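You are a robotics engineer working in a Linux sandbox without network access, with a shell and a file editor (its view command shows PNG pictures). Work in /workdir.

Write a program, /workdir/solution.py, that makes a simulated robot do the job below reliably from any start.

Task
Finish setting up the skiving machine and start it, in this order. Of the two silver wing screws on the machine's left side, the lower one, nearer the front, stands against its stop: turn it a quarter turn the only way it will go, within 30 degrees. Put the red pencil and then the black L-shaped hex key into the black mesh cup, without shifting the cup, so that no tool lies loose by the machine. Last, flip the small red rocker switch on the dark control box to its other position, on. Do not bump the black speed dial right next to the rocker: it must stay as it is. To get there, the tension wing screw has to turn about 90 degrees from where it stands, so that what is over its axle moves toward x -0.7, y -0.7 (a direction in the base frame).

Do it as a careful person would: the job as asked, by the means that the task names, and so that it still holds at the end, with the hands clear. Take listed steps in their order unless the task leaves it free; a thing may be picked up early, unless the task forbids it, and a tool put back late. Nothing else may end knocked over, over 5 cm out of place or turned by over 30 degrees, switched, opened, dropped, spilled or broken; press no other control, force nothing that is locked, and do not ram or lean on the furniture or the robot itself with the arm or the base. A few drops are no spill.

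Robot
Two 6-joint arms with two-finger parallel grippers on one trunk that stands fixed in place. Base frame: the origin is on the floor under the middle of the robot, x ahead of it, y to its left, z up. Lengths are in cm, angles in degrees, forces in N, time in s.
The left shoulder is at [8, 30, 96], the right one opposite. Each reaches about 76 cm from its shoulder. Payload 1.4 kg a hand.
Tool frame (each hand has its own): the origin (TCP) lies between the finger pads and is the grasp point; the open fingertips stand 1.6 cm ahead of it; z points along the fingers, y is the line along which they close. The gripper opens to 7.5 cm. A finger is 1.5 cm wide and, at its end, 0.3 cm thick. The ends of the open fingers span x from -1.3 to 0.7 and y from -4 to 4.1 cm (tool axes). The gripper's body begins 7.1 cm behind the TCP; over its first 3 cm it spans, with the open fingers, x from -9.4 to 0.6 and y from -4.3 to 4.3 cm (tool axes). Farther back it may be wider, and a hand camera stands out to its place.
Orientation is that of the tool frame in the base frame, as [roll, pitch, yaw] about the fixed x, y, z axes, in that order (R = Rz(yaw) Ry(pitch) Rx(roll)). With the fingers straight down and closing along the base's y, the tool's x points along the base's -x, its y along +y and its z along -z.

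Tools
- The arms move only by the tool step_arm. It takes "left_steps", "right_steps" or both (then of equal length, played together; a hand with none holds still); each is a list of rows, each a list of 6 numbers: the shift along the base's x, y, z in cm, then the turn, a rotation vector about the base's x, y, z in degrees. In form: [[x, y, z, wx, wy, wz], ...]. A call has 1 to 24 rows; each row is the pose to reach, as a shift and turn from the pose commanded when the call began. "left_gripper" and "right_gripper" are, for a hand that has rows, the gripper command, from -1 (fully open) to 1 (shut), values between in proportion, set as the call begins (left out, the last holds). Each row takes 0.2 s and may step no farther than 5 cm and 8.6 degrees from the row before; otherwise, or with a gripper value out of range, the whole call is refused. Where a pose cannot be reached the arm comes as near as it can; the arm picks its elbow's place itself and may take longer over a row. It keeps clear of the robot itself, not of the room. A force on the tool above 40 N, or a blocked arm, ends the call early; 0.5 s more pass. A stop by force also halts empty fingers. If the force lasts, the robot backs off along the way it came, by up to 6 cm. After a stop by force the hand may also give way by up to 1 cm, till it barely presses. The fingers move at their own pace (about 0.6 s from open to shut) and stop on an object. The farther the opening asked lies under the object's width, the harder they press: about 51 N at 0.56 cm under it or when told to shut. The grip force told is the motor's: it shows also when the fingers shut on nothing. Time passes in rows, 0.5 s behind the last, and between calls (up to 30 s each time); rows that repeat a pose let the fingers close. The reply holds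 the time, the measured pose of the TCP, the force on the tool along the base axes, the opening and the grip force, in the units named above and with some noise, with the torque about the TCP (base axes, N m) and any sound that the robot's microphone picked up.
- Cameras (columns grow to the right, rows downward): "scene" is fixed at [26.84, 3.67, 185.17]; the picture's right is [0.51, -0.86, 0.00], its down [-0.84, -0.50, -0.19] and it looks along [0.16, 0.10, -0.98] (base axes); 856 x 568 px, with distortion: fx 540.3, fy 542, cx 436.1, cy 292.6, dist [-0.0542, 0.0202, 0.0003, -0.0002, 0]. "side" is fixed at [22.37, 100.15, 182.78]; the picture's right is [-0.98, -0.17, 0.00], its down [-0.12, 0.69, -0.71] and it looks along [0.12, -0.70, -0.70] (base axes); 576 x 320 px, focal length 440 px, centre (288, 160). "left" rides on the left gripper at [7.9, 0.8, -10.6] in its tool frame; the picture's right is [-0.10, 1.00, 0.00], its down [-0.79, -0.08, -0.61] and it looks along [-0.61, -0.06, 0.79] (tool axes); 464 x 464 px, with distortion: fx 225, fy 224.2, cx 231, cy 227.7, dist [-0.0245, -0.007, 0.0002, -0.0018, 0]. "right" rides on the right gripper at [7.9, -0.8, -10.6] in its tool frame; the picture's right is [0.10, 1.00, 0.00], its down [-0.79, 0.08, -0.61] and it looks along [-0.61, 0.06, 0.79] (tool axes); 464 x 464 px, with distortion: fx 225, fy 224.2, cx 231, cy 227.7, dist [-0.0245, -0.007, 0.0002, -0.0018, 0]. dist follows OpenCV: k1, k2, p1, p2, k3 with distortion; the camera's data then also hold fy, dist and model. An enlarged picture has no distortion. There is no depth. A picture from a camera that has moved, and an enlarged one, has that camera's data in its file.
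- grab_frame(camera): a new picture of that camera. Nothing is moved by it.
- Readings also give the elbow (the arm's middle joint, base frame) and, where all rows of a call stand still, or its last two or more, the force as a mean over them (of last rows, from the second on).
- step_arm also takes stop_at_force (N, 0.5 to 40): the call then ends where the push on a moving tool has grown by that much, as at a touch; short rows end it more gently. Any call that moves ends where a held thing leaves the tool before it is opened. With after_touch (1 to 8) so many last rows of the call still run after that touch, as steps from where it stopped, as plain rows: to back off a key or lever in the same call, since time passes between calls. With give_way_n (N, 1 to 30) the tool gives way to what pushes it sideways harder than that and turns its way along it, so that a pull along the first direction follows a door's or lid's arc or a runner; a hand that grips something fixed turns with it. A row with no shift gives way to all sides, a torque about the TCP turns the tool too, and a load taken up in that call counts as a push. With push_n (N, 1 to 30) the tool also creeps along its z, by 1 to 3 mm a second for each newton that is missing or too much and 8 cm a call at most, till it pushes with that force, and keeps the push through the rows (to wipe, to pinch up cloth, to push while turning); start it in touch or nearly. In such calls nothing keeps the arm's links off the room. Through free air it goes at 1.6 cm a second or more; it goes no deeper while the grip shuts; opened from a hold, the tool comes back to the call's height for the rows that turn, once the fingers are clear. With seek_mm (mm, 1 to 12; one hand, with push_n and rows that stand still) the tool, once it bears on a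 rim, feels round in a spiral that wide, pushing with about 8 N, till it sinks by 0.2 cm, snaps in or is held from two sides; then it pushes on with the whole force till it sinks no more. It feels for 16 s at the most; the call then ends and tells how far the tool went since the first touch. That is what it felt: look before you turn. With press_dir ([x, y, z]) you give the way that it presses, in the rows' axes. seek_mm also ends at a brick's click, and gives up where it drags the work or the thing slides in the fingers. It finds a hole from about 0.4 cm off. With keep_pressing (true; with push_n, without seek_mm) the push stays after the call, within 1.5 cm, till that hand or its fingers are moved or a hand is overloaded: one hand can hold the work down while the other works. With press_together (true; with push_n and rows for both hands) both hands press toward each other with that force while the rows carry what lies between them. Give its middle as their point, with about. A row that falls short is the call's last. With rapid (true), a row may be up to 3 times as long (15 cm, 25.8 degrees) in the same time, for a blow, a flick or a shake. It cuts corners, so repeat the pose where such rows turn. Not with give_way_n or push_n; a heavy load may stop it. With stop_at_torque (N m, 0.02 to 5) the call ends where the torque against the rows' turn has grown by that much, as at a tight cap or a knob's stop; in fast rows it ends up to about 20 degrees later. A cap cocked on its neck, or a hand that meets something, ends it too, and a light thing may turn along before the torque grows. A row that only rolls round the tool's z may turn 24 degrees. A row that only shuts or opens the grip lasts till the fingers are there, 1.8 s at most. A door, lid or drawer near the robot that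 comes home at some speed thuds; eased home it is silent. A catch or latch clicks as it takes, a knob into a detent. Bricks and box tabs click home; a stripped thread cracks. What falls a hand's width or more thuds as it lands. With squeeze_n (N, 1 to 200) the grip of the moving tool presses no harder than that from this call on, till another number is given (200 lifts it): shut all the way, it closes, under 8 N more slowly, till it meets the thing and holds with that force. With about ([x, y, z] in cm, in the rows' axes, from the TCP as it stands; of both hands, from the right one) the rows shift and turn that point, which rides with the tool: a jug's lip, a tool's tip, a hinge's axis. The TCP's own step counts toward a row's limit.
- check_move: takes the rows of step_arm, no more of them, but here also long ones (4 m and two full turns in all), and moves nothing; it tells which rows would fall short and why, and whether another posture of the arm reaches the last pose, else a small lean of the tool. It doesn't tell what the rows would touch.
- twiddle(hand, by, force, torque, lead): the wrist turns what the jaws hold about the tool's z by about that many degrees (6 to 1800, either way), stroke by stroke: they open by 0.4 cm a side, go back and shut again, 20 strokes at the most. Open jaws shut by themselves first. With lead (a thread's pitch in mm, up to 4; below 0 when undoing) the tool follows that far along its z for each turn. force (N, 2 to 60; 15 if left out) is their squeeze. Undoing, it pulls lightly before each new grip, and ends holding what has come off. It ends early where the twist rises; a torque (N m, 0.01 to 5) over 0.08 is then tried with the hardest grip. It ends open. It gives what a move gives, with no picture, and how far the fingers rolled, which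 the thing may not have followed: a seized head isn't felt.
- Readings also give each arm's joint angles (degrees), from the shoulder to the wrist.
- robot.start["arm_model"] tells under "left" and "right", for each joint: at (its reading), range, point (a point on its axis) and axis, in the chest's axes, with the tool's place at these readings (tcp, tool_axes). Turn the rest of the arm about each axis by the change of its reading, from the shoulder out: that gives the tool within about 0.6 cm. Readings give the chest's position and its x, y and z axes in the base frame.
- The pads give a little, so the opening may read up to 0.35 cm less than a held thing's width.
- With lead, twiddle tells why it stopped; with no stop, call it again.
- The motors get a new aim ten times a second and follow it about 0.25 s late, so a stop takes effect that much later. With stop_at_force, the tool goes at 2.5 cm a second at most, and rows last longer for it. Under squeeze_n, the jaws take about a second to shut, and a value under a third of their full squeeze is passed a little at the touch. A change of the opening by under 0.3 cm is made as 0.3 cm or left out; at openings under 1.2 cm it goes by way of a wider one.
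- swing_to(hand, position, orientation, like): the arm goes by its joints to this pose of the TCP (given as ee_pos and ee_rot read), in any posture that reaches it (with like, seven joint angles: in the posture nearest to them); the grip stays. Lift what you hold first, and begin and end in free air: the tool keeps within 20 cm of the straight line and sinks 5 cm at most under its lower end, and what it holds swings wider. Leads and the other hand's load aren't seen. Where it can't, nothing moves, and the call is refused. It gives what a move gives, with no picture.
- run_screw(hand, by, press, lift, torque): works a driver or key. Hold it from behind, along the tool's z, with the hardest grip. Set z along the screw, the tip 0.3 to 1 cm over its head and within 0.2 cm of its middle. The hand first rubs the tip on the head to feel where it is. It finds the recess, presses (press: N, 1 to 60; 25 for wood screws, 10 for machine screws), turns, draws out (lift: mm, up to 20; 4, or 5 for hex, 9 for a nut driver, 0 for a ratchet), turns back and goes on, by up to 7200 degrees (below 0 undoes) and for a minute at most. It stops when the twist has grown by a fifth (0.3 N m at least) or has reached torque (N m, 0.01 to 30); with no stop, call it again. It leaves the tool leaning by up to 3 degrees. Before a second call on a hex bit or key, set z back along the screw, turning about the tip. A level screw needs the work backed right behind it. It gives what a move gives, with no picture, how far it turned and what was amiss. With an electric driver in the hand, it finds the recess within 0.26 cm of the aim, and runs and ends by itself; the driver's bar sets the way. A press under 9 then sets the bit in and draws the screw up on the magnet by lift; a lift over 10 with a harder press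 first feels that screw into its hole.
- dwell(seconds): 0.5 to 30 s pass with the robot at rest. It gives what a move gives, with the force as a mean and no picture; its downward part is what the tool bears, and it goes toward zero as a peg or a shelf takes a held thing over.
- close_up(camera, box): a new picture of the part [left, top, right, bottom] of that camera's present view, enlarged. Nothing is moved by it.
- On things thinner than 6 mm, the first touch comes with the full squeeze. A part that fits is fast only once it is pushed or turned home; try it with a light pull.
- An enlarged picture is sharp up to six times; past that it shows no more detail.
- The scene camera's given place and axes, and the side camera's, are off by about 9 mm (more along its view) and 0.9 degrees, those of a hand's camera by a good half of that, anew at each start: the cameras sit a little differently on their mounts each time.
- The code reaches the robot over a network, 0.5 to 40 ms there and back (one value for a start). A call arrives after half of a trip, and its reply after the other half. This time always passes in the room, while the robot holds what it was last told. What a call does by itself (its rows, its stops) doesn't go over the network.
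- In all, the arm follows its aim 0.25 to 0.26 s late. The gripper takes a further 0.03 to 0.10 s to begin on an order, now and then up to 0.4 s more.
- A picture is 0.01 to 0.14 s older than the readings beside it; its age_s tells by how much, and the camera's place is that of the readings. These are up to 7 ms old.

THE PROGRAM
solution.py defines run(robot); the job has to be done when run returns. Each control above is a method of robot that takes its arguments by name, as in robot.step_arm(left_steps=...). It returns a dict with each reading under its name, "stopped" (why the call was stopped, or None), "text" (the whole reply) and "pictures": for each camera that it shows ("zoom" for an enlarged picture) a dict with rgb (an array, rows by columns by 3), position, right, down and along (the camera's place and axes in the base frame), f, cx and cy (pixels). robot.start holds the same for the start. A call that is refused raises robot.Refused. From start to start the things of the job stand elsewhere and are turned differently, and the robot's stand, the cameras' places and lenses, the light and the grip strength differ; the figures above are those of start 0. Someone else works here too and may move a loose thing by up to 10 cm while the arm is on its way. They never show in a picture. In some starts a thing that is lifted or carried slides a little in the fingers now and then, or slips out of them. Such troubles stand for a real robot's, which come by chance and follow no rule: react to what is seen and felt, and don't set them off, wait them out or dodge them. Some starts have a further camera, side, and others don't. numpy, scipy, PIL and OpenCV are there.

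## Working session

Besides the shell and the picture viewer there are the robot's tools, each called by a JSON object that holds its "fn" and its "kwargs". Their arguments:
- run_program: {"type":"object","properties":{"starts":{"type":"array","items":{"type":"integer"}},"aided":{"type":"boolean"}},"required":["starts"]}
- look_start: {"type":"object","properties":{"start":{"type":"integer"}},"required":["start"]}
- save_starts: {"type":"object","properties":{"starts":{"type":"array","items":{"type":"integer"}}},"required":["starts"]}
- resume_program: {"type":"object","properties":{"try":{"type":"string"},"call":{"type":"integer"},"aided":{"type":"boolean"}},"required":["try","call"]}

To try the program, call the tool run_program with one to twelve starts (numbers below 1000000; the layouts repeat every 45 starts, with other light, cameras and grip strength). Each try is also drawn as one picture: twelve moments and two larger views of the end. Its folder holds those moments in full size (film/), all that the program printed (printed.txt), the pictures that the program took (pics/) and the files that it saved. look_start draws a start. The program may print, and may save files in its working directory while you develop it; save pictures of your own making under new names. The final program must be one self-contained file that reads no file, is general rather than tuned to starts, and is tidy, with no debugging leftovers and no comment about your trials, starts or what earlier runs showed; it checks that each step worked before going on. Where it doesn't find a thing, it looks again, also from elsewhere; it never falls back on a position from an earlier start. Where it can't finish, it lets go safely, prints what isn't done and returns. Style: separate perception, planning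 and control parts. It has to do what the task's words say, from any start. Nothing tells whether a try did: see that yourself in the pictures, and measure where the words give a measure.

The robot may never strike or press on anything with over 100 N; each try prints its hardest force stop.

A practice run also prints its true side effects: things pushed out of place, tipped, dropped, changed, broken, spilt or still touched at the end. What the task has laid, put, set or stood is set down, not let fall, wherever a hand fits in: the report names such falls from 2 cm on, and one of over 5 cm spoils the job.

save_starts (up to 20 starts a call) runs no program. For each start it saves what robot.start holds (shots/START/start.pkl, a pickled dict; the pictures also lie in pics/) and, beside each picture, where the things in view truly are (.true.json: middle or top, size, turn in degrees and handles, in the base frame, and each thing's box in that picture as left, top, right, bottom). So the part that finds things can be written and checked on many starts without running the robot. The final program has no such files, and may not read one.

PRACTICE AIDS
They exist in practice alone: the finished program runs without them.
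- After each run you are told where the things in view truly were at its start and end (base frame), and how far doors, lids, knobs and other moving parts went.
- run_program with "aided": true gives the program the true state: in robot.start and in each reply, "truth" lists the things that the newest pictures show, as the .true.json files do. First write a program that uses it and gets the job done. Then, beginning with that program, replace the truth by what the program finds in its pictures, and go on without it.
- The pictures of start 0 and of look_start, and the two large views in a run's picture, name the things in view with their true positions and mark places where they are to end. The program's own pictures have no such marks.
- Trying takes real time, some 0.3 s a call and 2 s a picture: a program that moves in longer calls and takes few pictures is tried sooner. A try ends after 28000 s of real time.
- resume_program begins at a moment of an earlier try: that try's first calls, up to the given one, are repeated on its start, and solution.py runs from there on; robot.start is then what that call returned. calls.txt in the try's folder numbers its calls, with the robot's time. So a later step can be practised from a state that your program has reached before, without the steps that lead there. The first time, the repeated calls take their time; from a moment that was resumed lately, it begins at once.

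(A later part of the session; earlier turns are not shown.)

{"fn": "run_program", "kwargs": {"starts": [1,4,7,9], "aided": true}}

```text
start 1: the program ran to its end; ended at 727 s after 373 calls; force stops 0; side effects: none; picture: runs/029_start1/film.png
truly, at the start (base frame, cm): tension wing screw middle [75.9, 14.5, 83.3], turned to -180.0 degrees (shut -180.0, open 180.0); pencil middle [26.2, 15.5, 78.4], turned -24.0 degrees; pen pot middle [33.7, -24.2, 82.9], turned -158.0 degrees; hex key middle [20.3, 0.9, 78.2], turned -101.0 degrees; skiver switch middle [53.2, -32.3, 83.1], turned to 9.0 degrees (shut 9.0, open -9.0); speed dial middle [53.0, -37.4, 83.4], turned to -45.0 degrees (shut -45.0, open 45.0); brown leather middle [46.4, 27.8, 78.4], turned to -0.0 degrees (shut 0.0, open 80.0); tan leather pocket middle [49.5, 28.0, 78.4], turned -86.0 degrees; chestnut leather offcut middle [45.3, -20.0, 78.1], turned -140.0 degrees; brown leather middle [52.5, 28.2, 78.4], turned to -0.0 degrees (shut 0.0, open 80.0); brown leather middle [56.5, 28.9, 78.4], turned to -0.0 degrees (shut 0.0, open 80.0); chestnut trial strip middle [51.0, 17.5, 78.1], turned -94.0 degrees; chestnut leather pocket middle [59.5, 28.5, 78.4], turned -97.0 degrees; tan leather offcut middle [43.8, 8.0, 78.1], turned -60.0 degrees; brown leather middle [62.5, 28.1, 78.4], turned to -0.0 degrees (shut 0.0, open 80.0); roller tilt knob middle [60.9, 12.3, 82.9], turned to 0.0 degrees (shut -180.0, open 180.0)
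truly, at the end (base frame, cm): tension wing screw middle [75.9, 14.5, 83.3], turned to -76.7 degrees (shut -180.0, open 180.0); pencil middle [32.1, -24.3, 85.6], turned 121.0 degrees; pen pot middle [32.1, -26.1, 82.9], turned -163.0 degrees; hex key middle [31.2, -25.3, 83.1], turned -113.0 degrees; skiver switch middle [53.2, -32.3, 83.1], turned to -9.0 degrees (shut 9.0, open -9.0); speed dial middle [53.0, -37.4, 83.4], turned to -45.0 degrees (shut -45.0, open 45.0); brown leather middle [46.4, 27.8, 78.4], turned to -0.0 degrees (shut 0.0, open 80.0); burnishing wheel middle [63.0, -50.8, 87.5], turned to 0.0 degrees (shut 0.0, open 360.0)
truly, parts that move: tension wing screw turns from -180 (shut) to 180 (open) degrees: -180 at the start, -180 to -76.7 on the way, -76.7 at the end; skiver switch turns from 9 (shut) to -9 (open) degrees: 9 at the start, -9 to 9 on the way, -9 at the end; speed dial turns from -45 (shut) to 45 (open) degrees: -45 at the start, -45 to -45 on the way, -45 at the end; brown leather turns from 0 (shut) to 80 (open) degrees: -0 at the start, -0 to -0 on the way, -0 at the end; brown leather turns from 0 (shut) to 80 (open) degrees: -0 at the start, -0 to -0 on the way, -0 at the end; brown leather turns from 0 (shut) to 80 (open) degrees: -0 at the start, -0 to -0 on the way, 0 at the end; brown leather turns from 0 (shut) to 80 (open) degrees: -0 at the start, -0 to -0 on the way, 0 at the end; roller tilt knob turns from -180 (shut) to 180 (open) degrees: 0 at the start, 0 to 0 on the way, 0 at the end
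All done.

start 4: the program ran to its end; ended at 640 s after 336 calls; force stops 0; side effects: none; picture: runs/029_start4/film.png
truly, at the start (base frame, cm): tension wing screw middle [75.9, 14.5, 83.3], turned to -180.0 degrees (shut -180.0, open 180.0); pencil middle [28.5, 15.3, 78.4], turned -128.0 degrees; pen pot middle [32.0, -12.1, 82.9], turned -1.0 degrees; hex key middle [21.9, -0.6, 78.2], turned 14.0 degrees; skiver switch middle [53.2, -32.3, 83.1], turned to 9.0 degrees (shut 9.0, open -9.0); speed dial middle [53.0, -37.4, 83.4], turned to -45.0 degrees (shut -45.0, open 45.0); brown leather middle [46.4, 27.8, 78.4], turned to -0.0 degrees (shut 0.0, open 80.0); tan leather pocket middle [49.5, 28.0, 78.4], turned -86.0 degrees; brown leather middle [52.5, 28.2, 78.4], turned to -0.0 degrees (shut 0.0, open 80.0); chestnut leather offcut middle [48.4, -20.0, 78.1], turned -140.0 degrees; brown leather middle [56.5, 28.9, 78.4], turned to -0.0 degrees (shut 0.0, open 80.0); chestnut trial strip middle [51.0, 17.5, 78.1], turned -94.0 degrees; chestnut leather pocket middle [59.5, 28.5, 78.4], turned -97.0 degrees; brown leather middle [62.5, 28.1, 78.4], turned to -0.0 degrees (shut 0.0, open 80.0); tan leather offcut middle [46.9, 8.0, 78.1], turned -60.0 degrees; roller tilt knob middle [60.9, 12.3, 82.9], turned to 0.0 degrees (shut -180.0, open 180.0)
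truly, at the end (base frame, cm): tension wing screw middle [75.9, 14.5, 83.3], turned to -93.5 degrees (shut -180.0, open 180.0); pencil middle [33.1, -10.5, 85.6], turned -90.0 degrees; pen pot middle [32.0, -12.0, 82.9], turned -2.0 degrees; hex key middle [32.2, -11.6, 82.5], turned -163.0 degrees; skiver switch middle [53.2, -32.3, 83.1], turned to -9.0 degrees (shut 9.0, open -9.0); speed dial middle [53.0, -37.4, 83.4], turned to -45.0 degrees (shut -45.0, open 45.0); burnishing wheel middle [63.0, -50.8, 87.5], turned to 0.0 degrees (shut 0.0, open 360.0)
truly, parts that move: tension wing screw turns from -180 (shut) to 180 (open) degrees: -180 at the start, -180 to -74.4 on the way, -93.5 at the end; skiver switch turns from 9 (shut) to -9 (open) degrees: 9 at the start, -9 to 9 on the way, -9 at the end; speed dial turns from -45 (shut) to 45 (open) degrees: -45 at the start, -45 to -45 on the way, -45 at the end; brown leather turns from 0 (shut) to 80 (open) degrees: -0 at the start, -0 to -0 on the way, -0 at the end; brown leather turns from 0 (shut) to 80 (open) degrees: -0 at the start, -0 to -0 on the way, 0 at the end; brown leather turns from 0 (shut) to 80 (open) degrees: -0 at the start, -0 to -0 on the way, -0 at the end; brown leather turns from 0 (shut) to 80 (open) degrees: -0 at the start, -0 to -0 on the way, -0 at the end; roller tilt knob turns from -180 (shut) to 180 (open) degrees: 0 at the start, 0 to 0 on the way, 0 at the end
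All done.

start 7: the program ran to its end; ended at 797 s after 437 calls; force stops 0; side effects: pen pot was pushed out of place; picture: runs/029_start7/film.png
truly, at the start (base frame, cm): tension wing screw middle [75.9, 14.5, 83.3], turned to -180.0 degrees (shut -180.0, open 180.0); pencil middle [31.5, 16.7, 78.4], turned -84.0 degrees; pen pot middle [33.5, -10.0, 82.9], turned -37.0 degrees; hex key middle [22.3, 0.2, 78.2], turned 20.0 degrees; skiver switch middle [53.2, -32.3, 83.1], turned to 9.0 degrees (shut 9.0, open -9.0); speed dial middle [53.0, -37.4, 83.4], turned to -45.0 degrees (shut -45.0, open 45.0); brown leather middle [46.4, 27.8, 78.4], turned to -0.0 degrees (shut 0.0, open 80.0); tan leather pocket middle [49.5, 28.0, 78.4], turned -86.0 degrees; chestnut leather offcut middle [45.7, -20.0, 78.1], turned -140.0 degrees; brown leather middle [52.5, 28.2, 78.4], turned to -0.0 degrees (shut 0.0, open 80.0); brown leather middle [56.5, 28.9, 78.4], turned to -0.0 degrees (shut 0.0, open 80.0); chestnut trial strip middle [51.0, 17.5, 78.1], turned -94.0 degrees; chestnut leather pocket middle [59.5, 28.5, 78.4], turned -97.0 degrees; tan leather offcut middle [44.2, 8.0, 78.1], turned -60.0 degrees; brown leather middle [62.5, 28.1, 78.4], turned to -0.0 degrees (shut 0.0, open 80.0); roller tilt knob middle [60.9, 12.3, 82.9], turned to 0.0 degrees (shut -180.0, open 180.0)
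truly, at the end (base frame, cm): tension wing screw middle [75.9, 14.5, 83.3], turned to -74.9 degrees (shut -180.0, open 180.0); pencil middle [42.3, -7.6, 85.7], turned 97.0 degrees; pen pot middle [41.6, -9.3, 82.9], turned -40.0 degrees; hex key middle [40.8, -8.7, 83.2], turned -114.0 degrees; skiver switch middle [53.2, -32.3, 83.1], turned to -9.0 degrees (shut 9.0, open -9.0); speed dial middle [53.0, -37.4, 83.4], turned to -45.0 degrees (shut -45.0, open 45.0); brown leather middle [46.5, 27.8, 78.4], turned to -0.0 degrees (shut 0.0, open 80.0); burnishing wheel middle [63.0, -50.8, 87.5], turned to 0.0 degrees (shut 0.0, open 360.0)
truly, parts that move: tension wing screw turns from -180 (shut) to 180 (open) degrees: -180 at the start, -180 to -74.9 on the way, -74.9 at the end; skiver switch turns from 9 (shut) to -9 (open) degrees: 9 at the start, -9 to 9 on the way, -9 at the end; speed dial turns from -45 (shut) to 45 (open) degrees: -45 at the start, -45 to -45 on the way, -45 at the end; brown leather turns from 0 (shut) to 80 (open) degrees: -0 at the start, -0 to -0 on the way, -0 at the end; brown leather turns from 0 (shut) to 80 (open) degrees: -0 at the start, -0 to -0 on the way, -0 at the end; brown leather turns from 0 (shut) to 80 (open) degrees: -0 at the start, -0 to -0 on the way, -0 at the end; brown leather turns from 0 (shut) to 80 (open) degrees: -0 at the start, -0 to -0 on the way, 0 at the end; roller tilt knob turns from -180 (shut) to 180 (open) degrees: 0 at the start, 0 to 0 on the way, 0 at the end
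All done.

start 9: the program ran to its end; ended at 605 s after 304 calls; force stops 0; side effects: none; picture: runs/029_start9/film.png
truly, at the start (base frame, cm): tension wing screw middle [75.9, 14.5, 83.3], turned to -180.0 degrees (shut -180.0, open 180.0); pencil middle [31.7, 13.0, 78.4], turned -48.0 degrees; pen pot middle [34.2, -27.9, 82.9], turned -61.0 degrees; hex key middle [21.6, -3.8, 78.2], turned -90.0 degrees; skiver switch middle [53.2, -32.3, 83.1], turned to 9.0 degrees (shut 9.0, open -9.0); speed dial middle [53.0, -37.4, 83.4], turned to -45.0 degrees (shut -45.0, open 45.0); brown leather middle [46.4, 27.8, 78.4], turned to -0.0 degrees (shut 0.0, open 80.0); tan leather pocket middle [49.5, 28.0, 78.4], turned -86.0 degrees; chestnut leather offcut middle [45.5, -20.0, 78.1], turned -140.0 degrees; brown leather middle [52.5, 28.2, 78.4], turned to -0.0 degrees (shut 0.0, open 80.0); brown leather middle [56.5, 28.9, 78.4], turned to -0.0 degrees (shut 0.0, open 80.0); chestnut trial strip middle [51.0, 17.5, 78.1], turned -94.0 degrees; chestnut leather pocket middle [59.5, 28.5, 78.4], turned -97.0 degrees; tan leather offcut middle [44.0, 8.0, 78.1], turned -60.0 degrees; brown leather middle [62.5, 28.1, 78.4], turned to -0.0 degrees (shut 0.0, open 80.0); roller tilt knob middle [60.9, 12.3, 82.9], turned to 0.0 degrees (shut -180.0, open 180.0)
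truly, at the end (base frame, cm): tension wing screw middle [75.9, 14.5, 83.3], turned to -75.3 degrees (shut -180.0, open 180.0); pencil middle [32.3, -27.9, 85.7], turned 153.0 degrees; pen pot middle [34.2, -27.9, 82.9], turned -60.0 degrees; hex key middle [33.2, -27.2, 83.0], turned 33.0 degrees; skiver switch middle [53.2, -32.3, 83.1], turned to -9.0 degrees (shut 9.0, open -9.0); speed dial middle [53.0, -37.4, 83.4], turned to -45.0 degrees (shut -45.0, open 45.0); burnishing wheel middle [63.0, -50.8, 87.5], turned to 0.0 degrees (shut 0.0, open 360.0); brown leather middle [46.5, 27.8, 78.4], turned to -0.0 degrees (shut 0.0, open 80.0)
truly, parts that move: tension wing screw turns from -180 (shut) to 180 (open) degrees: -180 at the start, -180 to -75.3 on the way, -75.3 at the end; skiver switch turns from 9 (shut) to -9 (open) degrees: 9 at the start, -9 to 9 on the way, -9 at the end; speed dial turns from -45 (shut) to 45 (open) degrees: -45 at the start, -45 to -45 on the way, -45 at the end; brown leather turns from 0 (shut) to 80 (open) degrees: -0 at the start, -0 to -0 on the way, -0 at the end; brown leather turns from 0 (shut) to 80 (open) degrees: -0 at the start, -0 to -0 on the way, -0 at the end; brown leather turns from 0 (shut) to 80 (open) degrees: -0 at the start, -0 to -0 on the way, -0 at the end; brown leather turns from 0 (shut) to 80 (open) degrees: -0 at the start, -0 to -0 on the way, 0 at the end; roller tilt knob turns from -180 (shut) to 180 (open) degrees: 0 at the start, 0 to 0 on the way, 0 at the end
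All done.
```

```bash
cd /workdir && cut -c1-210 runs/029_start7/trace.txt | grep -v "press <"
```

```text
25  look_at_wings = 22 ((22 0.83 0.58)) T[75.9, 14.5, 83.3] -180.0
25  > ratchet 90
25   plan_stroke <[75.9 16.3 83.7] 1> = (-30 16 35) 
31   plan_stroke <[75.9 16.1 83.9] 1> = (-32 15 33) 
34   plan_stroke <[76.  16.1 83.9] 1> = (-30 16 34) 
80  look_at_wings = 96 ((96 1.14 0.58)) T[75.9, 14.5, 83.3] -87.5
80  > ratchet 16.00
80   plan_stroke <[76.  16.1 83.9] 1> = (-30 16 34) 
86   plan_stroke <[76.1 16.4 83.9] 1> = (-30 16 34) 
89   plan_stroke <[75.9 16.  83.9] 1> = (-30 16 34) 
105  look_at_wings = 112 ((112 0.98 0.65)) T[75.9, 14.5, 83.3] -74.9
123  spot R control box = <[ 53.4 -32.3  78.2] 1> (53/0.65) T[53.2, -32.3, 83.1] 9.0
125  spot R control box = <[ 53.4 -32.2  78.3] 1> (50/0.64) T[53.2, -32.3, 83.1] 9.0
128  spot R cup = <[ 33.2 -10.   78.5] 0> (78/0.80) T[33.5, -10.0, 82.9] -37.0 0 
130  spot R cup = <[33.4 -9.8 78.7] 0> (82/0.90) T[33.5, -10.0, 82.9] -37.0 0 
130  > put_away pencil
134   spot L pencil = <[31.4 16.8 78.4] 95> (0.98 0.99) T[31.5, 16.7, 78.4] -84.0 0 [78.0, 78.8]
137   spot L pencil = <[31.7 17.6 78.4] 95> (0.99) T[31.5, 16.7, 78.4] -84.0 0 [78.0, 78.8]
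140   spot R cup = <[33.3 -9.8 78.7] 0> (80/0.87) T[33.5, -10.0, 82.9] -37.0 0 
140   plan_handling pencil () = (L [-2.  0.  0. 20.  0.  0.] None 0.09) 
140   > pick_up L pencil [-2.  0.  0. 20.  0.  0.]
144    spot L pencil = <[31.3 16.8 78.4] 95> (0.99) T[31.5, 16.7, 78.4] -84.0 0 [78.0, 78.8]
146    spot L pencil = <[31.2 16.9 78.4] 95> (0.99) T[31.5, 16.7, 78.4] -84.0 0 [78.0, 78.8]
148    come_down L <[31.4 14.4 79.4] 95> = None <[31.4 14.4 79.9] 95> aim-[ 0.  -0.  -0.1] w3.28 F[-1.8  1.   0.1]
150    slide -0.40 0.97
152    has_sagged L pencil = False th 0.0 0.97 T[31.4, 16.8, 87.6] -86.0 1 [87.0, 88.1] <[31.3 14.5 89.1] 94> aim-[ 0.1 -0.1  0.6] w0.61 F[ 0.7 -0.8 -2.1]
152   > insert L pencil
156    spot L cup = <[ 33.  -10.   78.8] 0> (56/0.60) T[33.5, -10.0, 82.9] -37.0 0 
156     insertion (<[32.5 -8.4 90.7] 108> 10.92 0.20) dip 9.0 gap 0.9
163     has_sagged L pencil = False th 0.0 0.97 T[33.0, -10.3, 99.0] 110.0 99 [90.4, 107.5] <[ 32.5  -8.4 101.9] 105> aim-[ 0.   0.  -0.3] w0.58 F[ 0.1 -0.7  1.7]
170    lower_into_cup L pencil = True ((17/0.81 [ 0.5 -0.3 -0.3]) (22/0.88 [ 0.5 -0.3 -0.3])) T[33.1, -10.2, 88.0] 110.0 99 [79.4, 96.6] T[33.5, -10.0, 82.9] -37.0 0 
178    spot R cup = <[33.3 -9.7 78.8] 0> (71/0.79) T[33.5, -10.0, 82.9] -37.0 0 
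181    spot R cup = <[33.6 -9.9 78.8] 0> (81/0.90) T[33.5, -10.0, 82.9] -37.0 0 
182   look_into_cup pencil = True (0.98 0.96) [-0.2  1.7  7.5] T[32.9, -8.4, 85.6] 103.0 116 [78.3, 93.0] T[33.5, -10.0, 82.9] -37.0 0 
182  > put_away hex key
187   spot L hex key = <[22.5 -1.6 78.2] 21> (0.97 0.98) T[22.3, 0.2, 78.2] 20.0 0 [78.0, 78.5]
191   spot R hex key = <[22.8 -0.7 78.2] 22> (0.98) T[22.3, 0.2, 78.2] 20.0 0 [78.0, 78.5]
193   spot R cup = <[ 33.6 -10.   78.9] 0> (75/0.83) T[33.5, -10.0, 82.9] -37.0 0 
193   plan_handling hex key () = (L [  2.2   0.    0.  -10.    0.    0. ] <[39.6  0.2 78.8] 125> 4.61) 
193   > pick_up L hex key [  2.2   0.    0.  -10.    0.    0. ]
197    spot L hex key = <[22.  -1.6 78.2] 19> (0.97) T[22.3, 0.2, 78.2] 20.0 0 [78.0, 78.5]
201    spot L hex key = <[ 22.8 -10.2  78.2] 27> (0.50 0.99 0.99) T[22.8, -8.4, 78.2] 25.0 0 [78.0, 78.5]
201    !! pick_up the hex key is not where it was
201   setback the hex key is not where it was
201   > recover L hex key
209   spot R hex key = <[23.7 -9.3 78.2] 27> (0.98) T[22.8, -8.4, 78.2] 25.0 0 [78.0, 78.5]
211   spot R cup = <[33.5 -9.8 78.8] 0> (78/0.86) T[33.5, -10.0, 82.9] -37.0 0 
211   plan_handling hex key ((L [  2.2   0.    0.  -10.    0.    0. ])) = (L [  0.   0.   0. -10. -14.   0.] <[39.2  1.9 78.8] 121> 5.24) 
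211   > pick_up L hex key [  0.   0.   0. -10. -14.   0.]
215    spot L hex key = <[ 22.5 -10.1  78.2] 25> (0.98) T[22.8, -8.4, 78.2] 25.0 0 [78.0, 78.5]
217    spot L hex key = <[ 22.7 -10.   78.2] 29> (0.88) T[22.8, -8.4, 78.2] 25.0 0 [78.0, 78.5]
217    !! pick_up the left hand has no room at the hex key
217   setback the left hand has no room at the hex key
217   > recover L hex key
225   spot R hex key = <[23.6 -9.4 78.2] 26> (0.98) T[22.8, -8.4, 78.2] 25.0 0 [78.0, 78.5]
227   spot R cup = <[ 33.5 -10.   78.7] 0> (75/0.83) T[33.5, -10.0, 82.9] -37.0 0 
227   plan_handling hex key ((L [  2.2   0.    0.  -10.    0.    0. ]) (L [  0.   0.   0. -10. -14.   0.])) = (R [  4.6   2.4 -90.   10.    0.    0. ] <[ 37.  -27.4  78.8] -40> 5.61) 
227   > pick_up R hex key [  4.6   2.4 -90.   10.    0.    0. ]
230    spot R hex key = <[23.4 -9.7 78.2] 26> (0.98) T[22.8, -8.4, 78.2] 25.0 0 [78.0, 78.5]
232    spot R hex key = <[23.4 -9.3 78.2] 28> (0.99) T[22.8, -8.4, 78.2] 25.0 0 [78.0, 78.5]
234    come_down R <[26.3 -4.8 79.5] -62> = None <[26.4 -4.6 80.3] -63> aim-[-0.2 -0.2 -0.1] w3.21 F[-0.1  0.   0.5]
236    slide 1.65 0.10
237    STOP stopped in row 7 (right hand): the held thing left the tool; the commanded pose is now the measured one <[26.4 -4.7 85.8] -63> aim-[0. 0. 0.] w0.0 F[0.8 0.3 0.4]
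238     !! has_sagged the hex key is not between the fingers
238    !! pick_up the hex key is not between the fingers
238   setback the hex key is not between the fingers
238   > recover R hex key
245   spot R hex key = <[23.3 -8.6 78.2] 29> (0.99) T[22.3, -7.6, 78.2] 27.0 0 [78.0, 78.5]
247   spot R cup = <[ 33.5 -10.   78.7] 0> (79/0.86) T[33.5, -10.0, 82.9] -37.0 0 
247   plan_handling hex key ((L [  2.2   0.    0.  -10.    0.    0. ]) (L [  0.   0.   0. -10. -14.   0.]) (R [  4.6   2.4 -90.   10.    0.    0. ])) = (R [  4.6   2.4 -90.   10.  -14.    0. ] <[ 36.5 -25.9  78
247   > pick_up R hex key [  4.6   2.4 -90.   10.  -14.    0. ]
250    spot R hex key = <[22.9 -8.8 78.2] 29> (0.99) T[22.3, -7.6, 78.2] 27.0 0 [78.0, 78.5]
252    spot R hex key = <[22.9 -8.5 78.2] 30> (0.98) T[22.3, -7.6, 78.2] 27.0 0 [78.0, 78.5]
255    come_down R <[25.7 -3.9 79.5] -74> = None <[25.5 -3.9 80.3] -74> aim-[ 0.  -0.1  0. ] w3.25 F[0.3 1.  0.8]
257    slide 2.20 0.08
258    STOP stopped in row 9 (right hand): the held thing left the tool; the commanded pose is now the measured one <[25.5 -4.2 88.1] -74> aim-[0. 0. 0.] w0.0 F[-0.1 -0.5  0.2]
259     !! has_sagged the hex key is not between the fingers
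259    !! pick_up the hex key is not between the fingers
259   setback the hex key is not between the fingers
259   > recover R hex key
268   spot R hex key = <[20.3 -3.7 78.2] 32> (0.38 0.94 0.95) T[19.4, -2.8, 78.2] 31.0 0 [78.0, 78.5]
270   spot R hex key = <[20.3 -3.4 78.2] 32> (0.97) T[19.4, -2.8, 78.2] 31.0 0 [78.0, 78.5]
272   spot R cup = <[33.6 -9.9 78.9] 0> (78/0.86) T[33.5, -10.0, 82.9] -37.0 0 
272   plan_handling hex key ((L [  2.2   0.    0.  -10.    0.    0. ]) (L [  0.   0.   0. -10. -14.   0.]) (R [  4.6   2.4 -90.   10.    0.    0. ]) (R [  4.6   2.4 -90.   10.  -14.    0. ])) = (L [  4.6   2.4 
272   > pick_up L hex key [  4.6   2.4  90.  -20.    0.    0. ]
277    spot L hex key = <[19.7 -4.9 78.2] 33> (0.99) T[19.4, -2.8, 78.2] 31.0 0 [78.0, 78.5]
279    spot L hex key = <[19.8 -4.9 78.2] 35> (0.99) T[19.4, -2.8, 78.2] 31.0 0 [78.0, 78.5]
281    come_down L <[21.9  0.1 79.4] 125> = None <[22.  -0.  80.2] 124> aim-[-0.1  0.1 -0.2] w3.25 F[-0.3  0.8  1.2]
283    slide 1.60 0.05
285    has_sagged L hex key = False th 0.0 0.00 T[19.2, -2.2, 84.8] 30.0 29 [82.1, 87.4] <[21.8  0.3 89. ] 124> aim-[ 0.1 -0.1  0.6] w0.39 F[-0.2 -1.  -1.8]
285   > lay_down L hex key <[36.8  8.5 78.8] -15>
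291    come_down L <[42.  10.1 79.9] 75> = None <[41.6 10.1 80.1] 75> aim-[-0.1  0.2 -0. ] w0.37 F[ 0.4  1.2 -0.2]
297   spot L hex key = <[36.3  8.9 78.8] -15> (0.99) T[37.1, 10.1, 78.2] -15.0 0 [78.0, 78.5]
300   spot R cup = <[33.4 -9.8 78.7] 0> (75/0.83) T[33.5, -10.0, 82.9] -37.0 0 
300   plan_handling hex key ((L [  2.2   0.    0.  -10.    0.    0. ]) (L [  0.   0.   0. -10. -14.   0.]) (R [  4.6   2.4 -90.   10.    0.    0. ]) (R [  4.6   2.4 -90.   10.  -14.    0. ])) = (R [-3.5  0.   0
300   > pick_up R hex key [-3.5  0.   0.  30.   0.   0. ]
303    spot R hex key = <[36.5  9.4 78.8] -14> (0.99) T[37.1, 10.1, 78.2] -15.0 0 [78.0, 78.5]
305    spot R hex key = <[36.4  9.4 78.8] -15> (0.99) T[37.1, 10.1, 78.2] -15.0 0 [78.0, 78.5]
310    come_down R <[32.3 10.5 79.8] -15> = None <[32.4 10.5 80.6] -14> aim-[-0.4 -0.2  0.1] w3.23 F[ 1.8  2.7 -1.6]
312    slide -0.65 0.94
314    has_sagged R hex key = False th 0.0 0.91 T[36.8, 9.6, 86.0] -15.0 2 [85.7, 86.4] <[32.3 10.  88.6] -13> aim-[-0.4  0.3  1.2] w0.42 F[-0.4 -0.5 -2.3]
314   > insert R hex key
318    spot R cup = <[33.5 -9.6 79. ] 0> (64/0.70) T[33.5, -10.0, 82.9] -37.0 0 
318     insertion (<[31.8 -9.7 89.6] -168> 10.35 2.78) dip 34.0 gap 1.5
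325     has_sagged R hex key = True th 25.0 0.52 T[32.8, -10.3, 94.9] 144.0 85 [89.9, 99.8] <[ 31.7  -9.7 100.2] -168> aim-[ 0.1 -0.  -0.2] w0.42 F[-0.7  1.5  1.8]
325     insertion (<[31.6 -9.8 89.8] -168> 10.47 2.21) dip 55.0 gap 1.3
331     has_sagged R hex key = False th 24.5 0.34 T[30.9, -11.0, 94.8] -177.0 64 [90.2, 99.3] <[ 31.5  -9.8 100.1] -167> aim-[ 0.1 -0.   0.2] w0.42 F[2.8 3.3 0.7]
338    lower_into_cup R hex key = False ((28/0.80 [ 0.  -0.2 -0.3]) (35/0.88 [ 0.2 -0.1 -0.4]) (33/0.85 [ 0.6  0.  -0.4]) (13/0.41 [0.4 0.1 0.2])) T[30.7, -11.2, 84.6] -179.0 64 [80.0, 89.1] T[36.1, -9.7, 82.9]
342    spot R cup = <[35.9 -9.2 79.2] 0> (67/0.74) T[36.1, -9.7, 82.9] -41.0 0 
342     insertion (<[34.3 -9.6 90.2] -167> 10.37 2.08) dip 58.0 gap 1.4
349     has_sagged R hex key = False th 42.5 0.26 T[33.2, -10.8, 95.0] -178.0 59 [90.6, 99.4] <[ 34.2  -9.7 100.2] -167> aim-[0.1 0.1 0.4] w0.42 F[2.7 1.9 1.6]
356    lower_into_cup R hex key = False ((34/0.89 [ 0.3 -0.4 -0.5]) (32/0.84 [ 0.3 -0.4 -0.5]) (32/0.84 [ 0.4 -0.3 -0.6]) (11/0.37 [ 0.3 -0.3  0.2])) T[33.1, -10.8, 85.1] -180.0 60 [80.7, 89.6] T[38.4, -9.6, 82
359    spot R cup = <[38.2 -9.6 78.9] 0> (63/0.70) T[38.4, -9.6, 82.9] -44.0 0 
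359     insertion (<[ 36.7 -10.1  89.3] -164> 11.00 2.06) dip 60.0 gap 0.8
365     has_sagged R hex key = False th 47.0 0.29 T[35.6, -11.4, 94.7] -174.0 57 [90.4, 99.1] <[ 36.7 -10.1  99.9] -163> aim-[0.1 0.  0.3] w0.42 F[3.1 2.4 1.4]
375    lower_into_cup R hex key = False ((31/0.86 [ 0.3  0.  -0.2]) (31/0.86 [ 0.4  0.1 -0.2]) (28/0.80 [ 0.6  0.2 -0.3]) (9/0.30 [ 0.1 -0.1 -0. ])) T[35.7, -11.2, 84.4] -176.0 58 [80.0, 88.8] T[41.6, -9.4, 82.
379    spot R cup = <[41.4 -9.2 79. ] 0> (69/0.78) T[41.6, -9.4, 82.9] -40.0 0 
381    spot R cup = <[41.6 -9.1 79. ] 0> (56/0.64) T[41.6, -9.4, 82.9] -40.0 0 
383     spot R cup = <[41.5 -8.7 79.1] 0> (60/0.67) T[41.6, -9.4, 82.9] -40.0 0 
387     spot R cup = <[42.  -9.3 79. ] 0> (52/0.60) T[41.6, -9.4, 82.9] -40.0 0 
388    look_into_cup pencil R = True (0.96 0.86) [-0.8  1.5  7.5] T[40.8, -7.9, 85.6] 104.0 115 [78.3, 92.9] T[41.6, -9.4, 82.9] -40.0 0 
388     insertion (<[42.7 -9.4 89.6] -174> 10.78 1.46) dip 52.0 gap 1.0
395     has_sagged R hex key = False th 17.0 0.33 T[41.9, -10.3, 95.0] 171.0 64 [90.4, 99.6] <[ 42.6  -9.4 100.3] -173> aim-[0.1 0.  0.1] w0.42 F[2.  0.5 2.1]
402    lower_into_cup R hex key = True ((22/0.88 [-0.3  0.1 -0.4]) (26/0.90 [-0.1  0.2 -0.5]) (29/0.85 [ 0.1  0.2 -0.6]) (29/0.81 [ 0.1  0.3 -0.7])) T[41.9, -10.3, 84.3] 171.0 64 [79.7, 88.9] T[41.6, -9.3, 82.9
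409    spot R cup = <[41.3 -9.  78.7] 0> (70/0.76) T[41.6, -9.3, 82.9] -40.0 0 
412    spot R cup = <[41.7 -9.5 78.8] 0> (79/0.86) T[41.6, -9.3, 82.9] -40.0 0 
413   look_into_cup hex key = True (0.98 0.97 0.95) [0.8 1.8 7.6] T[42.3, -7.6, 85.7] 97.0 121 [78.3, 93.0] T[41.6, -9.3, 82.9] -40.0 0 
413  > press_rocker
413   plan_press L = None None
413   plan_press R = (<[ 54.6 -31.6  85.6] -109> 0.35) dip 75
415   spot R control box = <[ 53.4 -32.5  78.5] 1> (50/0.60) T[53.2, -32.3, 83.1] 9.0
415   plan_press R = (<[ 54.5 -31.9  85.8] -97> 0.35) dip 75
418   spot R control box = <[ 53.7 -32.2  78.6] 1> (53/0.79) T[53.2, -32.3, 83.1] 9.0
421   spot R control box = <[ 53.7 -32.1  78.6] 1> (52/0.79) T[53.2, -32.3, 83.1] 9.0
425   heard: click
433   spot R control box = <[ 53.3 -32.1  78.4] 2> (53/0.65) T[53.2, -32.3, 83.1] -9.0
434  look_at_rocker = 9 (1.02 17.12) T[53.2, -32.3, 83.1] -9.0
437  END cpu 94 t 797.2
```

```bash
cd /workdir && cut -c1-210 runs/029_start1/trace.txt | grep -v "press <"
```

```text
25  look_at_wings = 12 ((12 0.92 0.54)) T[75.9, 14.5, 83.3] -180.0
25  > ratchet 90
25   plan_stroke <[75.7 14.4 84. ] -0> = (-30 16 34) 
31   plan_stroke <[75.8 14.2 84.1] -0> = (-30 16 34) 
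34   plan_stroke <[75.8 14.1 84. ] -0> = (-30 16 34) 
80  look_at_wings = 108 ((108 1.19 0.70)) T[75.9, 14.5, 83.3] -76.7
99  spot R control box = <[ 53.3 -32.3  78.3] 1> (45/0.55) T[53.2, -32.3, 83.1] 9.0
101  spot R control box = <[ 53.3 -32.2  78.4] 1> (42/0.54) T[53.2, -32.3, 83.1] 9.0
104  spot R cup = <[ 33.4 -24.   78.8] 0> (80/0.87) T[33.7, -24.2, 82.9] -158.0 0 
106  spot R cup = <[ 33.6 -24.2  78.7] 0> (81/0.88) T[33.7, -24.2, 82.9] -158.0 0 
106  > put_away pencil
110   spot L pencil = <[28.1 14.4 78.4] -25> (0.99 0.97) T[26.2, 15.5, 78.4] -24.0 0 [78.0, 78.8]
112   spot L pencil = <[26.6 15.7 78.4] -23> (0.99) T[26.2, 15.5, 78.4] -24.0 0 [78.0, 78.8]
115   spot R cup = <[ 33.6 -24.1  78.7] 0> (80/0.87) T[33.7, -24.2, 82.9] -158.0 0 
115   plan_handling pencil () = (L [  2.   0. 180.  20.   0.   0.] None 0.19) 
115   > pick_up L pencil [  2.   0. 180.  20.   0.   0.]
118    spot L pencil = <[25.9 15.6 78.4] -23> (0.99) T[26.2, 15.5, 78.4] -24.0 0 [78.0, 78.8]
122    spot L pencil = <[25.5  9.1 78.4] -23> (0.49 0.79 0.87) T[25.8, 9.3, 78.4] -25.0 18 [77.9, 78.9]
122    !! pick_up the pencil is not where it was
122   setback the pencil is not where it was
122   > recover L pencil
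128   spot L pencil = <[25.9  8.7 78.4] -26> (0.98) T[25.8, 9.3, 78.4] -25.0 18 [77.9, 78.9]
131   spot R cup = <[ 33.6 -24.1  78.7] 0> (81/0.88) T[33.7, -24.2, 82.9] -158.0 0 
131   plan_handling pencil ((L [  2.   0. 180.  20.   0.   0.])) = (R [  2.   0. 180.  20.   0.   0.] None 0.04) 
131   > pick_up R pencil [  2.   0. 180.  20.   0.   0.]
133    spot R pencil = <[25.4  9.9 78.4] -22> (0.98) T[25.8, 9.3, 78.4] -25.0 18 [77.9, 78.9]
135    spot R pencil = <[25.6  9.9 78.4] -22> (0.98) T[25.8, 9.3, 78.4] -25.0 18 [77.9, 78.9]
140     !! come_down the fingers do not get down to the bench
140    !! pick_up the fingers do not get down to the bench
140   setback the fingers do not get down to the bench
140   > recover R pencil
149   spot L pencil = <[25.7  8.8 78.4] -26> (0.98) T[25.8, 9.3, 78.4] -25.0 18 [77.9, 78.9]
152   spot R cup = <[ 33.5 -24.1  78.7] 0> (80/0.87) T[33.7, -24.2, 82.9] -158.0 0 
152   plan_handling pencil ((L [  2.   0. 180.  20.   0.   0.]) (R [  2.   0. 180.  20.   0.   0.])) = (R [  2.   0. 180.  20.   0.   0.] None 0.01) 
152   > pick_up R pencil [  2.   0. 180.  20.   0.   0.]
154    spot R pencil = <[25.5  9.8 78.4] -22> (0.99) T[25.8, 9.3, 78.4] -25.0 18 [77.9, 78.9]
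156    spot R pencil = <[25.5  9.9 78.4] -22> (0.98) T[25.8, 9.3, 78.4] -25.0 18 [77.9, 78.9]
160     !! come_down the fingers do not get down to the bench
160    !! pick_up the fingers do not get down to the bench
160   setback the fingers do not get down to the bench
160   > recover R pencil
169   spot L pencil = <[25.9  8.6 78.4] -26> (0.98) T[25.8, 9.3, 78.4] -25.0 18 [77.9, 78.9]
172   spot R cup = <[ 33.6 -24.1  78.7] 0> (79/0.86) T[33.7, -24.2, 82.9] -158.0 0 
172   plan_handling pencil ((L [  2.   0. 180.  20.   0.   0.]) (R [  2.   0. 180.  20.   0.   0.]) (R [  2.   0. 180.  20.   0.   0.])) = (L [  2.   0. 180.  10.   0.   0.] None 0.24) 
172   > pick_up L pencil [  2.   0. 180.  10.   0.   0.]
176    spot L pencil = <[25.6  9.2 78.4] -24> (0.99) T[25.8, 9.3, 78.4] -25.0 18 [77.9, 78.9]
178    spot L pencil = <[25.7  9.2 78.4] -26> (0.98) T[25.8, 9.3, 78.4] -25.0 18 [77.9, 78.9]
181    come_down L <[27.8  8.1 79.5] 154> = None <[27.8  8.2 80.2] 154> aim-[-0.5  0.2 -0. ] w3.29 F[0.  1.8 0.3]
183    slide 0.20 0.92
185    has_sagged L pencil = False th 0.5 0.86 T[25.6, 9.6, 87.5] -28.0 21 [86.8, 88.2] <[27.5  8.3 89.2] 153> aim-[-0.3  0.1  0.7] w0.57 F[ 0.2  0.4 -2.3]
185   > insert L pencil
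189    spot L cup = <[ 33.6 -24.3  79.2] 0> (56/0.62) T[33.7, -24.2, 82.9] -158.0 0 
189     insertion (<[ 32.6 -23.1  91.3] -164> 10.83 0.31) dip 7.0 gap 1.0
196     has_sagged L pencil = False th 0.5 0.87 T[33.7, -24.0, 99.2] 75.0 90 [90.7, 107.8] <[ 32.7 -23.  102.8] -162> aim-[-0.  -0.1 -0.6] w0.56 F[-0.1  0.1  1.9]
201    lower_into_cup L pencil = False ((12/0.75 [-0.1 -0.2 -0.1]) (9/0.45 [ 0.2 -0.2 -0.2])) T[33.7, -24.0, 91.8] 76.0 90 [83.3, 100.4] T[33.7, -24.2, 82.9] -158.0 0 
205    spot L cup = <[ 32.4 -26.   79.4] 0> (57/0.61) T[32.2, -26.2, 82.9] -163.0 0 
205     insertion (<[ 32.3 -24.9  91.4] -168> 10.90 0.29) dip 6.0 gap 0.9
212     has_sagged L pencil = False th 1.0 0.84 T[33.4, -25.9, 99.7] 87.0 92 [91.1, 108.3] <[ 32.3 -24.9 103.2] -164> aim-[ 0.   0.  -0.9] w0.56 F[0.5 1.2 2.3]
219    lower_into_cup L pencil = True ((9/0.53 [-0.4 -0.4 -0.2]) (14/0.78 [-0.1 -0.7 -0.2]) (19/0.76 [-0.2 -0.6 -0.2])) T[33.3, -25.8, 88.0] 86.0 91 [79.4, 96.6] T[32.2, -26.2, 82.9] -163.0 0 
228    spot R cup = <[ 32.  -26.   78.9] 0> (68/0.76) T[32.2, -26.2, 82.9] -163.0 0 
231    spot R cup = <[ 32.  -26.3  78.8] 0> (80/0.87) T[32.2, -26.2, 82.9] -163.0 0 
232   look_into_cup pencil = True (0.88 0.89) [-0.3  1.8  7.5] T[31.8, -24.5, 85.6] 125.0 112 [78.3, 92.9] T[32.2, -26.2, 82.9] -163.0 0 
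232  > put_away hex key
236   spot L hex key = None (0.95 0.73) T[20.3, 0.9, 78.2] -101.0 0 [78.0, 78.5]
238   spot L hex key = None (0.37) T[20.3, 0.9, 78.2] -101.0 0 [78.0, 78.5]
241   spot R hex key = None (0.42) T[20.3, 0.9, 78.2] -101.0 0 [78.0, 78.5]
244   spot L hex key = None (0.38) T[20.3, 0.9, 78.2] -101.0 0 [78.0, 78.5]
247   spot R hex key = None (0.36) T[20.3, 0.9, 78.2] -101.0 0 [78.0, 78.5]
249   spot R hex key = None (0.60) T[20.3, 0.9, 78.2] -101.0 0 [78.0, 78.5]
253   spot L hex key = None (0.62 0.74) T[20.3, 0.9, 78.2] -101.0 0 [78.0, 78.5]
255   spot L hex key = None (0.33) T[20.3, 0.9, 78.2] -101.0 0 [78.0, 78.5]
260   spot R hex key = None (0.63 0.51) T[20.3, 0.9, 78.2] -101.0 0 [78.0, 78.5]
265   spot L hex key = None (0.44) T[20.3, 0.9, 78.2] -101.0 0 [78.0, 78.5]
270   spot R hex key = <[18.   1.4 78.2] -101> (0.87 0.95) T[20.3, 0.9, 78.2] -101.0 0 [78.0, 78.5]
274   spot L hex key = <[18.4  0.6 78.2] -100> (0.97) T[20.3, 0.9, 78.2] -101.0 0 [78.0, 78.5]
278   spot R cup = <[ 32.  -26.1  78.7] 0> (73/0.80) T[32.2, -26.2, 82.9] -163.0 0 
278   plan_handling hex key () = (L [  4.6   2.4 -90.   10.    0.    0. ] <[34.  -3.  78.8] 106> 4.12) 
278   > pick_up L hex key [  4.6   2.4 -90.   10.    0.    0. ]
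282    spot L hex key = <[18.3  0.9 78.2] -101> (0.99) T[20.3, 0.9, 78.2] -101.0 0 [78.0, 78.5]
284    spot L hex key = <[18.5  1.1 78.2] -100> (0.93) T[20.3, 0.9, 78.2] -101.0 0 [78.0, 78.5]
286    come_down L <[20.3 -3.9 79.5] 170> = None <[20.3 -4.  80.3] 170> aim-[0.  0.1 0.2] w3.1 F[0.7 0.8 0.7]
288    slide 2.45 0.05
290    has_sagged L hex key = False th 0.0 0.00 T[20.3, 0.8, 87.0] -101.0 1 [86.7, 87.3] <[20.3 -4.  89.1] 170> aim-[-0.  0.  1.] w0.45 F[ 0.7  0.8 -2.8]
290   > lay_down L hex key <[34.  -3.  78.8] 106>
296    come_down L <[30.2  0.7 80. ] 16> = None <[30.3  0.4 80.2] 16> aim-[-0.1  0.3 -0.4] w0.45 F[-0.4  0.5  0.1]
305   spot R hex key = <[34.2 -2.9 78.8] 107> (0.99) T[32.7, -3.4, 78.2] 105.0 0 [78.0, 78.5]
307   spot R cup = <[ 32.2 -26.1  78.9] 0> (75/0.83) T[32.2, -26.2, 82.9] -163.0 0 
307   plan_handling hex key () = (R [-3.5  0.   0.  30.   0.   0. ] None 1.53) 
307   > pick_up R hex key [-3.5  0.   0.  30.   0.   0. ]
310    spot R hex key = <[34.4 -3.  78.8] 105> (0.98) T[32.7, -3.4, 78.2] 105.0 0 [78.0, 78.5]
312    spot R hex key = <[34.5 -3.  78.8] 107> (0.98) T[32.7, -3.4, 78.2] 105.0 0 [78.0, 78.5]
315    come_down R <[35.8 -7.1 79.8] 107> = None <[35.8 -6.9 80.3] 106> aim-[-0.3 -0.3 -0.3] w3.25 F[ 1.  -0.2  0.4]
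317    slide -0.20 0.94
319    has_sagged R hex key = False th 0.0 0.95 T[32.6, -3.5, 86.9] 107.0 2 [86.6, 87.3] <[35.7 -7.1 89.1] 106> aim-[-0.2 -0.1  0.3] w0.45 F[ 0.4  0.  -1.9]
319   > insert R hex key
325    spot R cup = <[ 32.2 -25.9  78.8] 0> (67/0.74) T[32.2, -26.2, 82.9] -163.0 0 
325     insertion (<[ 30.8 -26.3  89.8] -148> 10.42 1.82) dip 37.0 gap 1.4
332     has_sagged R hex key = False th 0.0 1.00 T[31.9, -26.5, 94.6] 175.0 83 [89.6, 99.5] <[ 30.8 -26.3 100.1] -148> aim-[0.  0.  0.1] w0.45 F[ 2.1 -0.5  1.6]
339    lower_into_cup R hex key = True ((17/0.74 [ 0.1 -0.3 -0.2]) (27/0.93 [ 0.4 -0.1 -0.4]) (33/0.92 [ 0.4 -0.1 -0.4]) (30/0.77 [ 0.5 -0.1  0.8])) T[31.7, -26.5, 84.4] 175.0 84 [79.4, 89.3] T[32.2, -26.2, 82.
346    spot R cup = <[ 32.  -25.9  78.9] 0> (68/0.76) T[32.1, -26.1, 82.9] -163.0 0 
349    spot R cup = <[ 32.  -26.2  78.8] 0> (70/0.78) T[32.1, -26.1, 82.9] -163.0 0 
350   look_into_cup hex key = True (0.74 0.60 0.85 0.97) [0.1 1.9 7.6] T[32.1, -24.3, 85.6] 121.0 110 [78.3, 93.0] T[32.1, -26.1, 82.9] -163.0 0 
350  > press_rocker
350   plan_press L = None None
350   plan_press R = (<[ 54.4 -31.6  85.7] -92> 0.36) dip 76
352   spot R control box = <[ 52.9 -32.3  78.8] 1> (47/0.57) T[53.2, -32.3, 83.1] 9.0
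352   plan_press R = (<[ 54.1 -31.7  86.1] -105> 0.35) dip 75
355   spot R control box = <[ 53.4 -32.2  78.5] 1> (57/0.85) T[53.2, -32.3, 83.1] 9.0
358   spot R control box = <[ 53.4 -32.1  78.5] 1> (53/0.80) T[53.2, -32.3, 83.1] 9.0
362   heard: click
369   spot R control box = <[ 53.2 -32.3  78.6] 1> (50/0.61) T[53.2, -32.3, 83.1] -9.0
370  look_at_rocker = 9 (0.56 18.50) T[53.2, -32.3, 83.1] -9.0
373  END cpu 85 t 727.1
```

```bash
cd /workdir && cat dev/t32.py; python3 dev/t32.py 029_start1 133 141 right; python3 dev/t32.py 029_start1 195 206 left
```

```text
from lib import *
L=load(sys.argv[1]); a,b=map(int,sys.argv[2:4]); h=sys.argv[4] if len(sys.argv)>4 else 'left'
for i,e in list(enumerate(L))[a:b]:
    if 'pic' in e: print(i,'pic',(thing(e,'tension wing screw') or {}).get('now')); continue
    r=e['r']; kw={k:v for k,v in e['kw'].items() if 'steps' not in k}
    print(i,e['stack'][-3:-1],r[h+'_ee_pos'],r[h+'_ee_rot'],'el',r[h+'_joint angles'][3],'w',r[h+'_grip_width'],r[h+'_grip_force'],'F',r[h+'_force'],{k[-7:]:round(v,2) for k,v in kw.items() if isinstance(v,(int,float))})
133 ['follow', 'play'] [27.83, 8.96, 83.84] [179.1, -19.1, 158.4] el 65.8 w 3.25 0.0 F [1.4, -1.0, 1.7] {'gripper': 0.15}
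134 pic -76.7
135 ['follow', 'play'] [27.87, 8.94, 81.66] [179.3, -19.2, 158.4] el 67.4 w 3.25 0.0 F [0.4, 1.0, 1.2] {}
136 ['swing', 'play'] [27.71, 8.69, 81.65] [179.6, -19.4, 159.0] el 67.4 w 3.25 0.1 F [-2.6, -1.6, 2.0] {}
137 ['follow', 'play'] [27.7, 8.64, 81.46] [179.9, -19.5, 158.9] el 67.4 w 3.25 0.1 F [-0.9, 0.6, 0.2] {'t_force': 6}
138 ['follow', 'play'] [27.8, 8.85, 79.97] [179.1, -19.4, 159.1] el 68.5 w 3.25 0.0 F [0.4, -0.6, 0.1] {'t_force': 6}
139 ['follow', 'play'] [27.72, 8.81, 80.06] [179.3, -19.6, 159.0] el 68.5 w 3.25 0.0 F [0.3, -1.0, 0.4] {'t_force': 6}
140 ['follow', 'play'] [27.97, 8.97, 89.74] [179.7, -19.7, 158.9] el 54.5 w 3.25 0.1 F [-0.1, -0.6, -1.4] {}
195 pic -76.7
196 pic -76.7
197 ['follow', 'play'] [31.92, -23.2, 99.17] [-116.9, 76.2, -151.3] el 101.3 w 0.56 32.8 F [0.1, -0.7, 1.8] {}
198 pic -76.7
199 ['follow', 'play'] [31.95, -23.22, 95.48] [-116.9, 76.2, -151.2] el 103.8 w 0.56 32.6 F [-0.3, -0.3, 2.6] {}
200 pic -76.7
201 ['follow', 'play'] [31.92, -22.99, 98.73] [-123.4, 76.4, -157.6] el 101.1 w 0.56 32.3 F [0.5, 1.4, -2.7] {}
202 ['swing', 'play'] [31.84, -26.24, 100.86] [-112.7, 40.8, -157.3] el 91.2 w 0.57 32.7 F [-1.0, -0.6, -2.0] {}
203 ['swing', 'play'] [34.51, -16.77, 95.04] [-151.5, -23.2, -138.2] el 78.2 w 0.57 33.2 F [-3.5, 4.6, -0.7] {}
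204 pic -76.7
205 ['swing', 'play'] [34.3, -20.71, 96.24] [-135.9, 3.4, -157.1] el 77.4 w 0.57 33.1 F [2.5, -2.9, -0.9] {}
```

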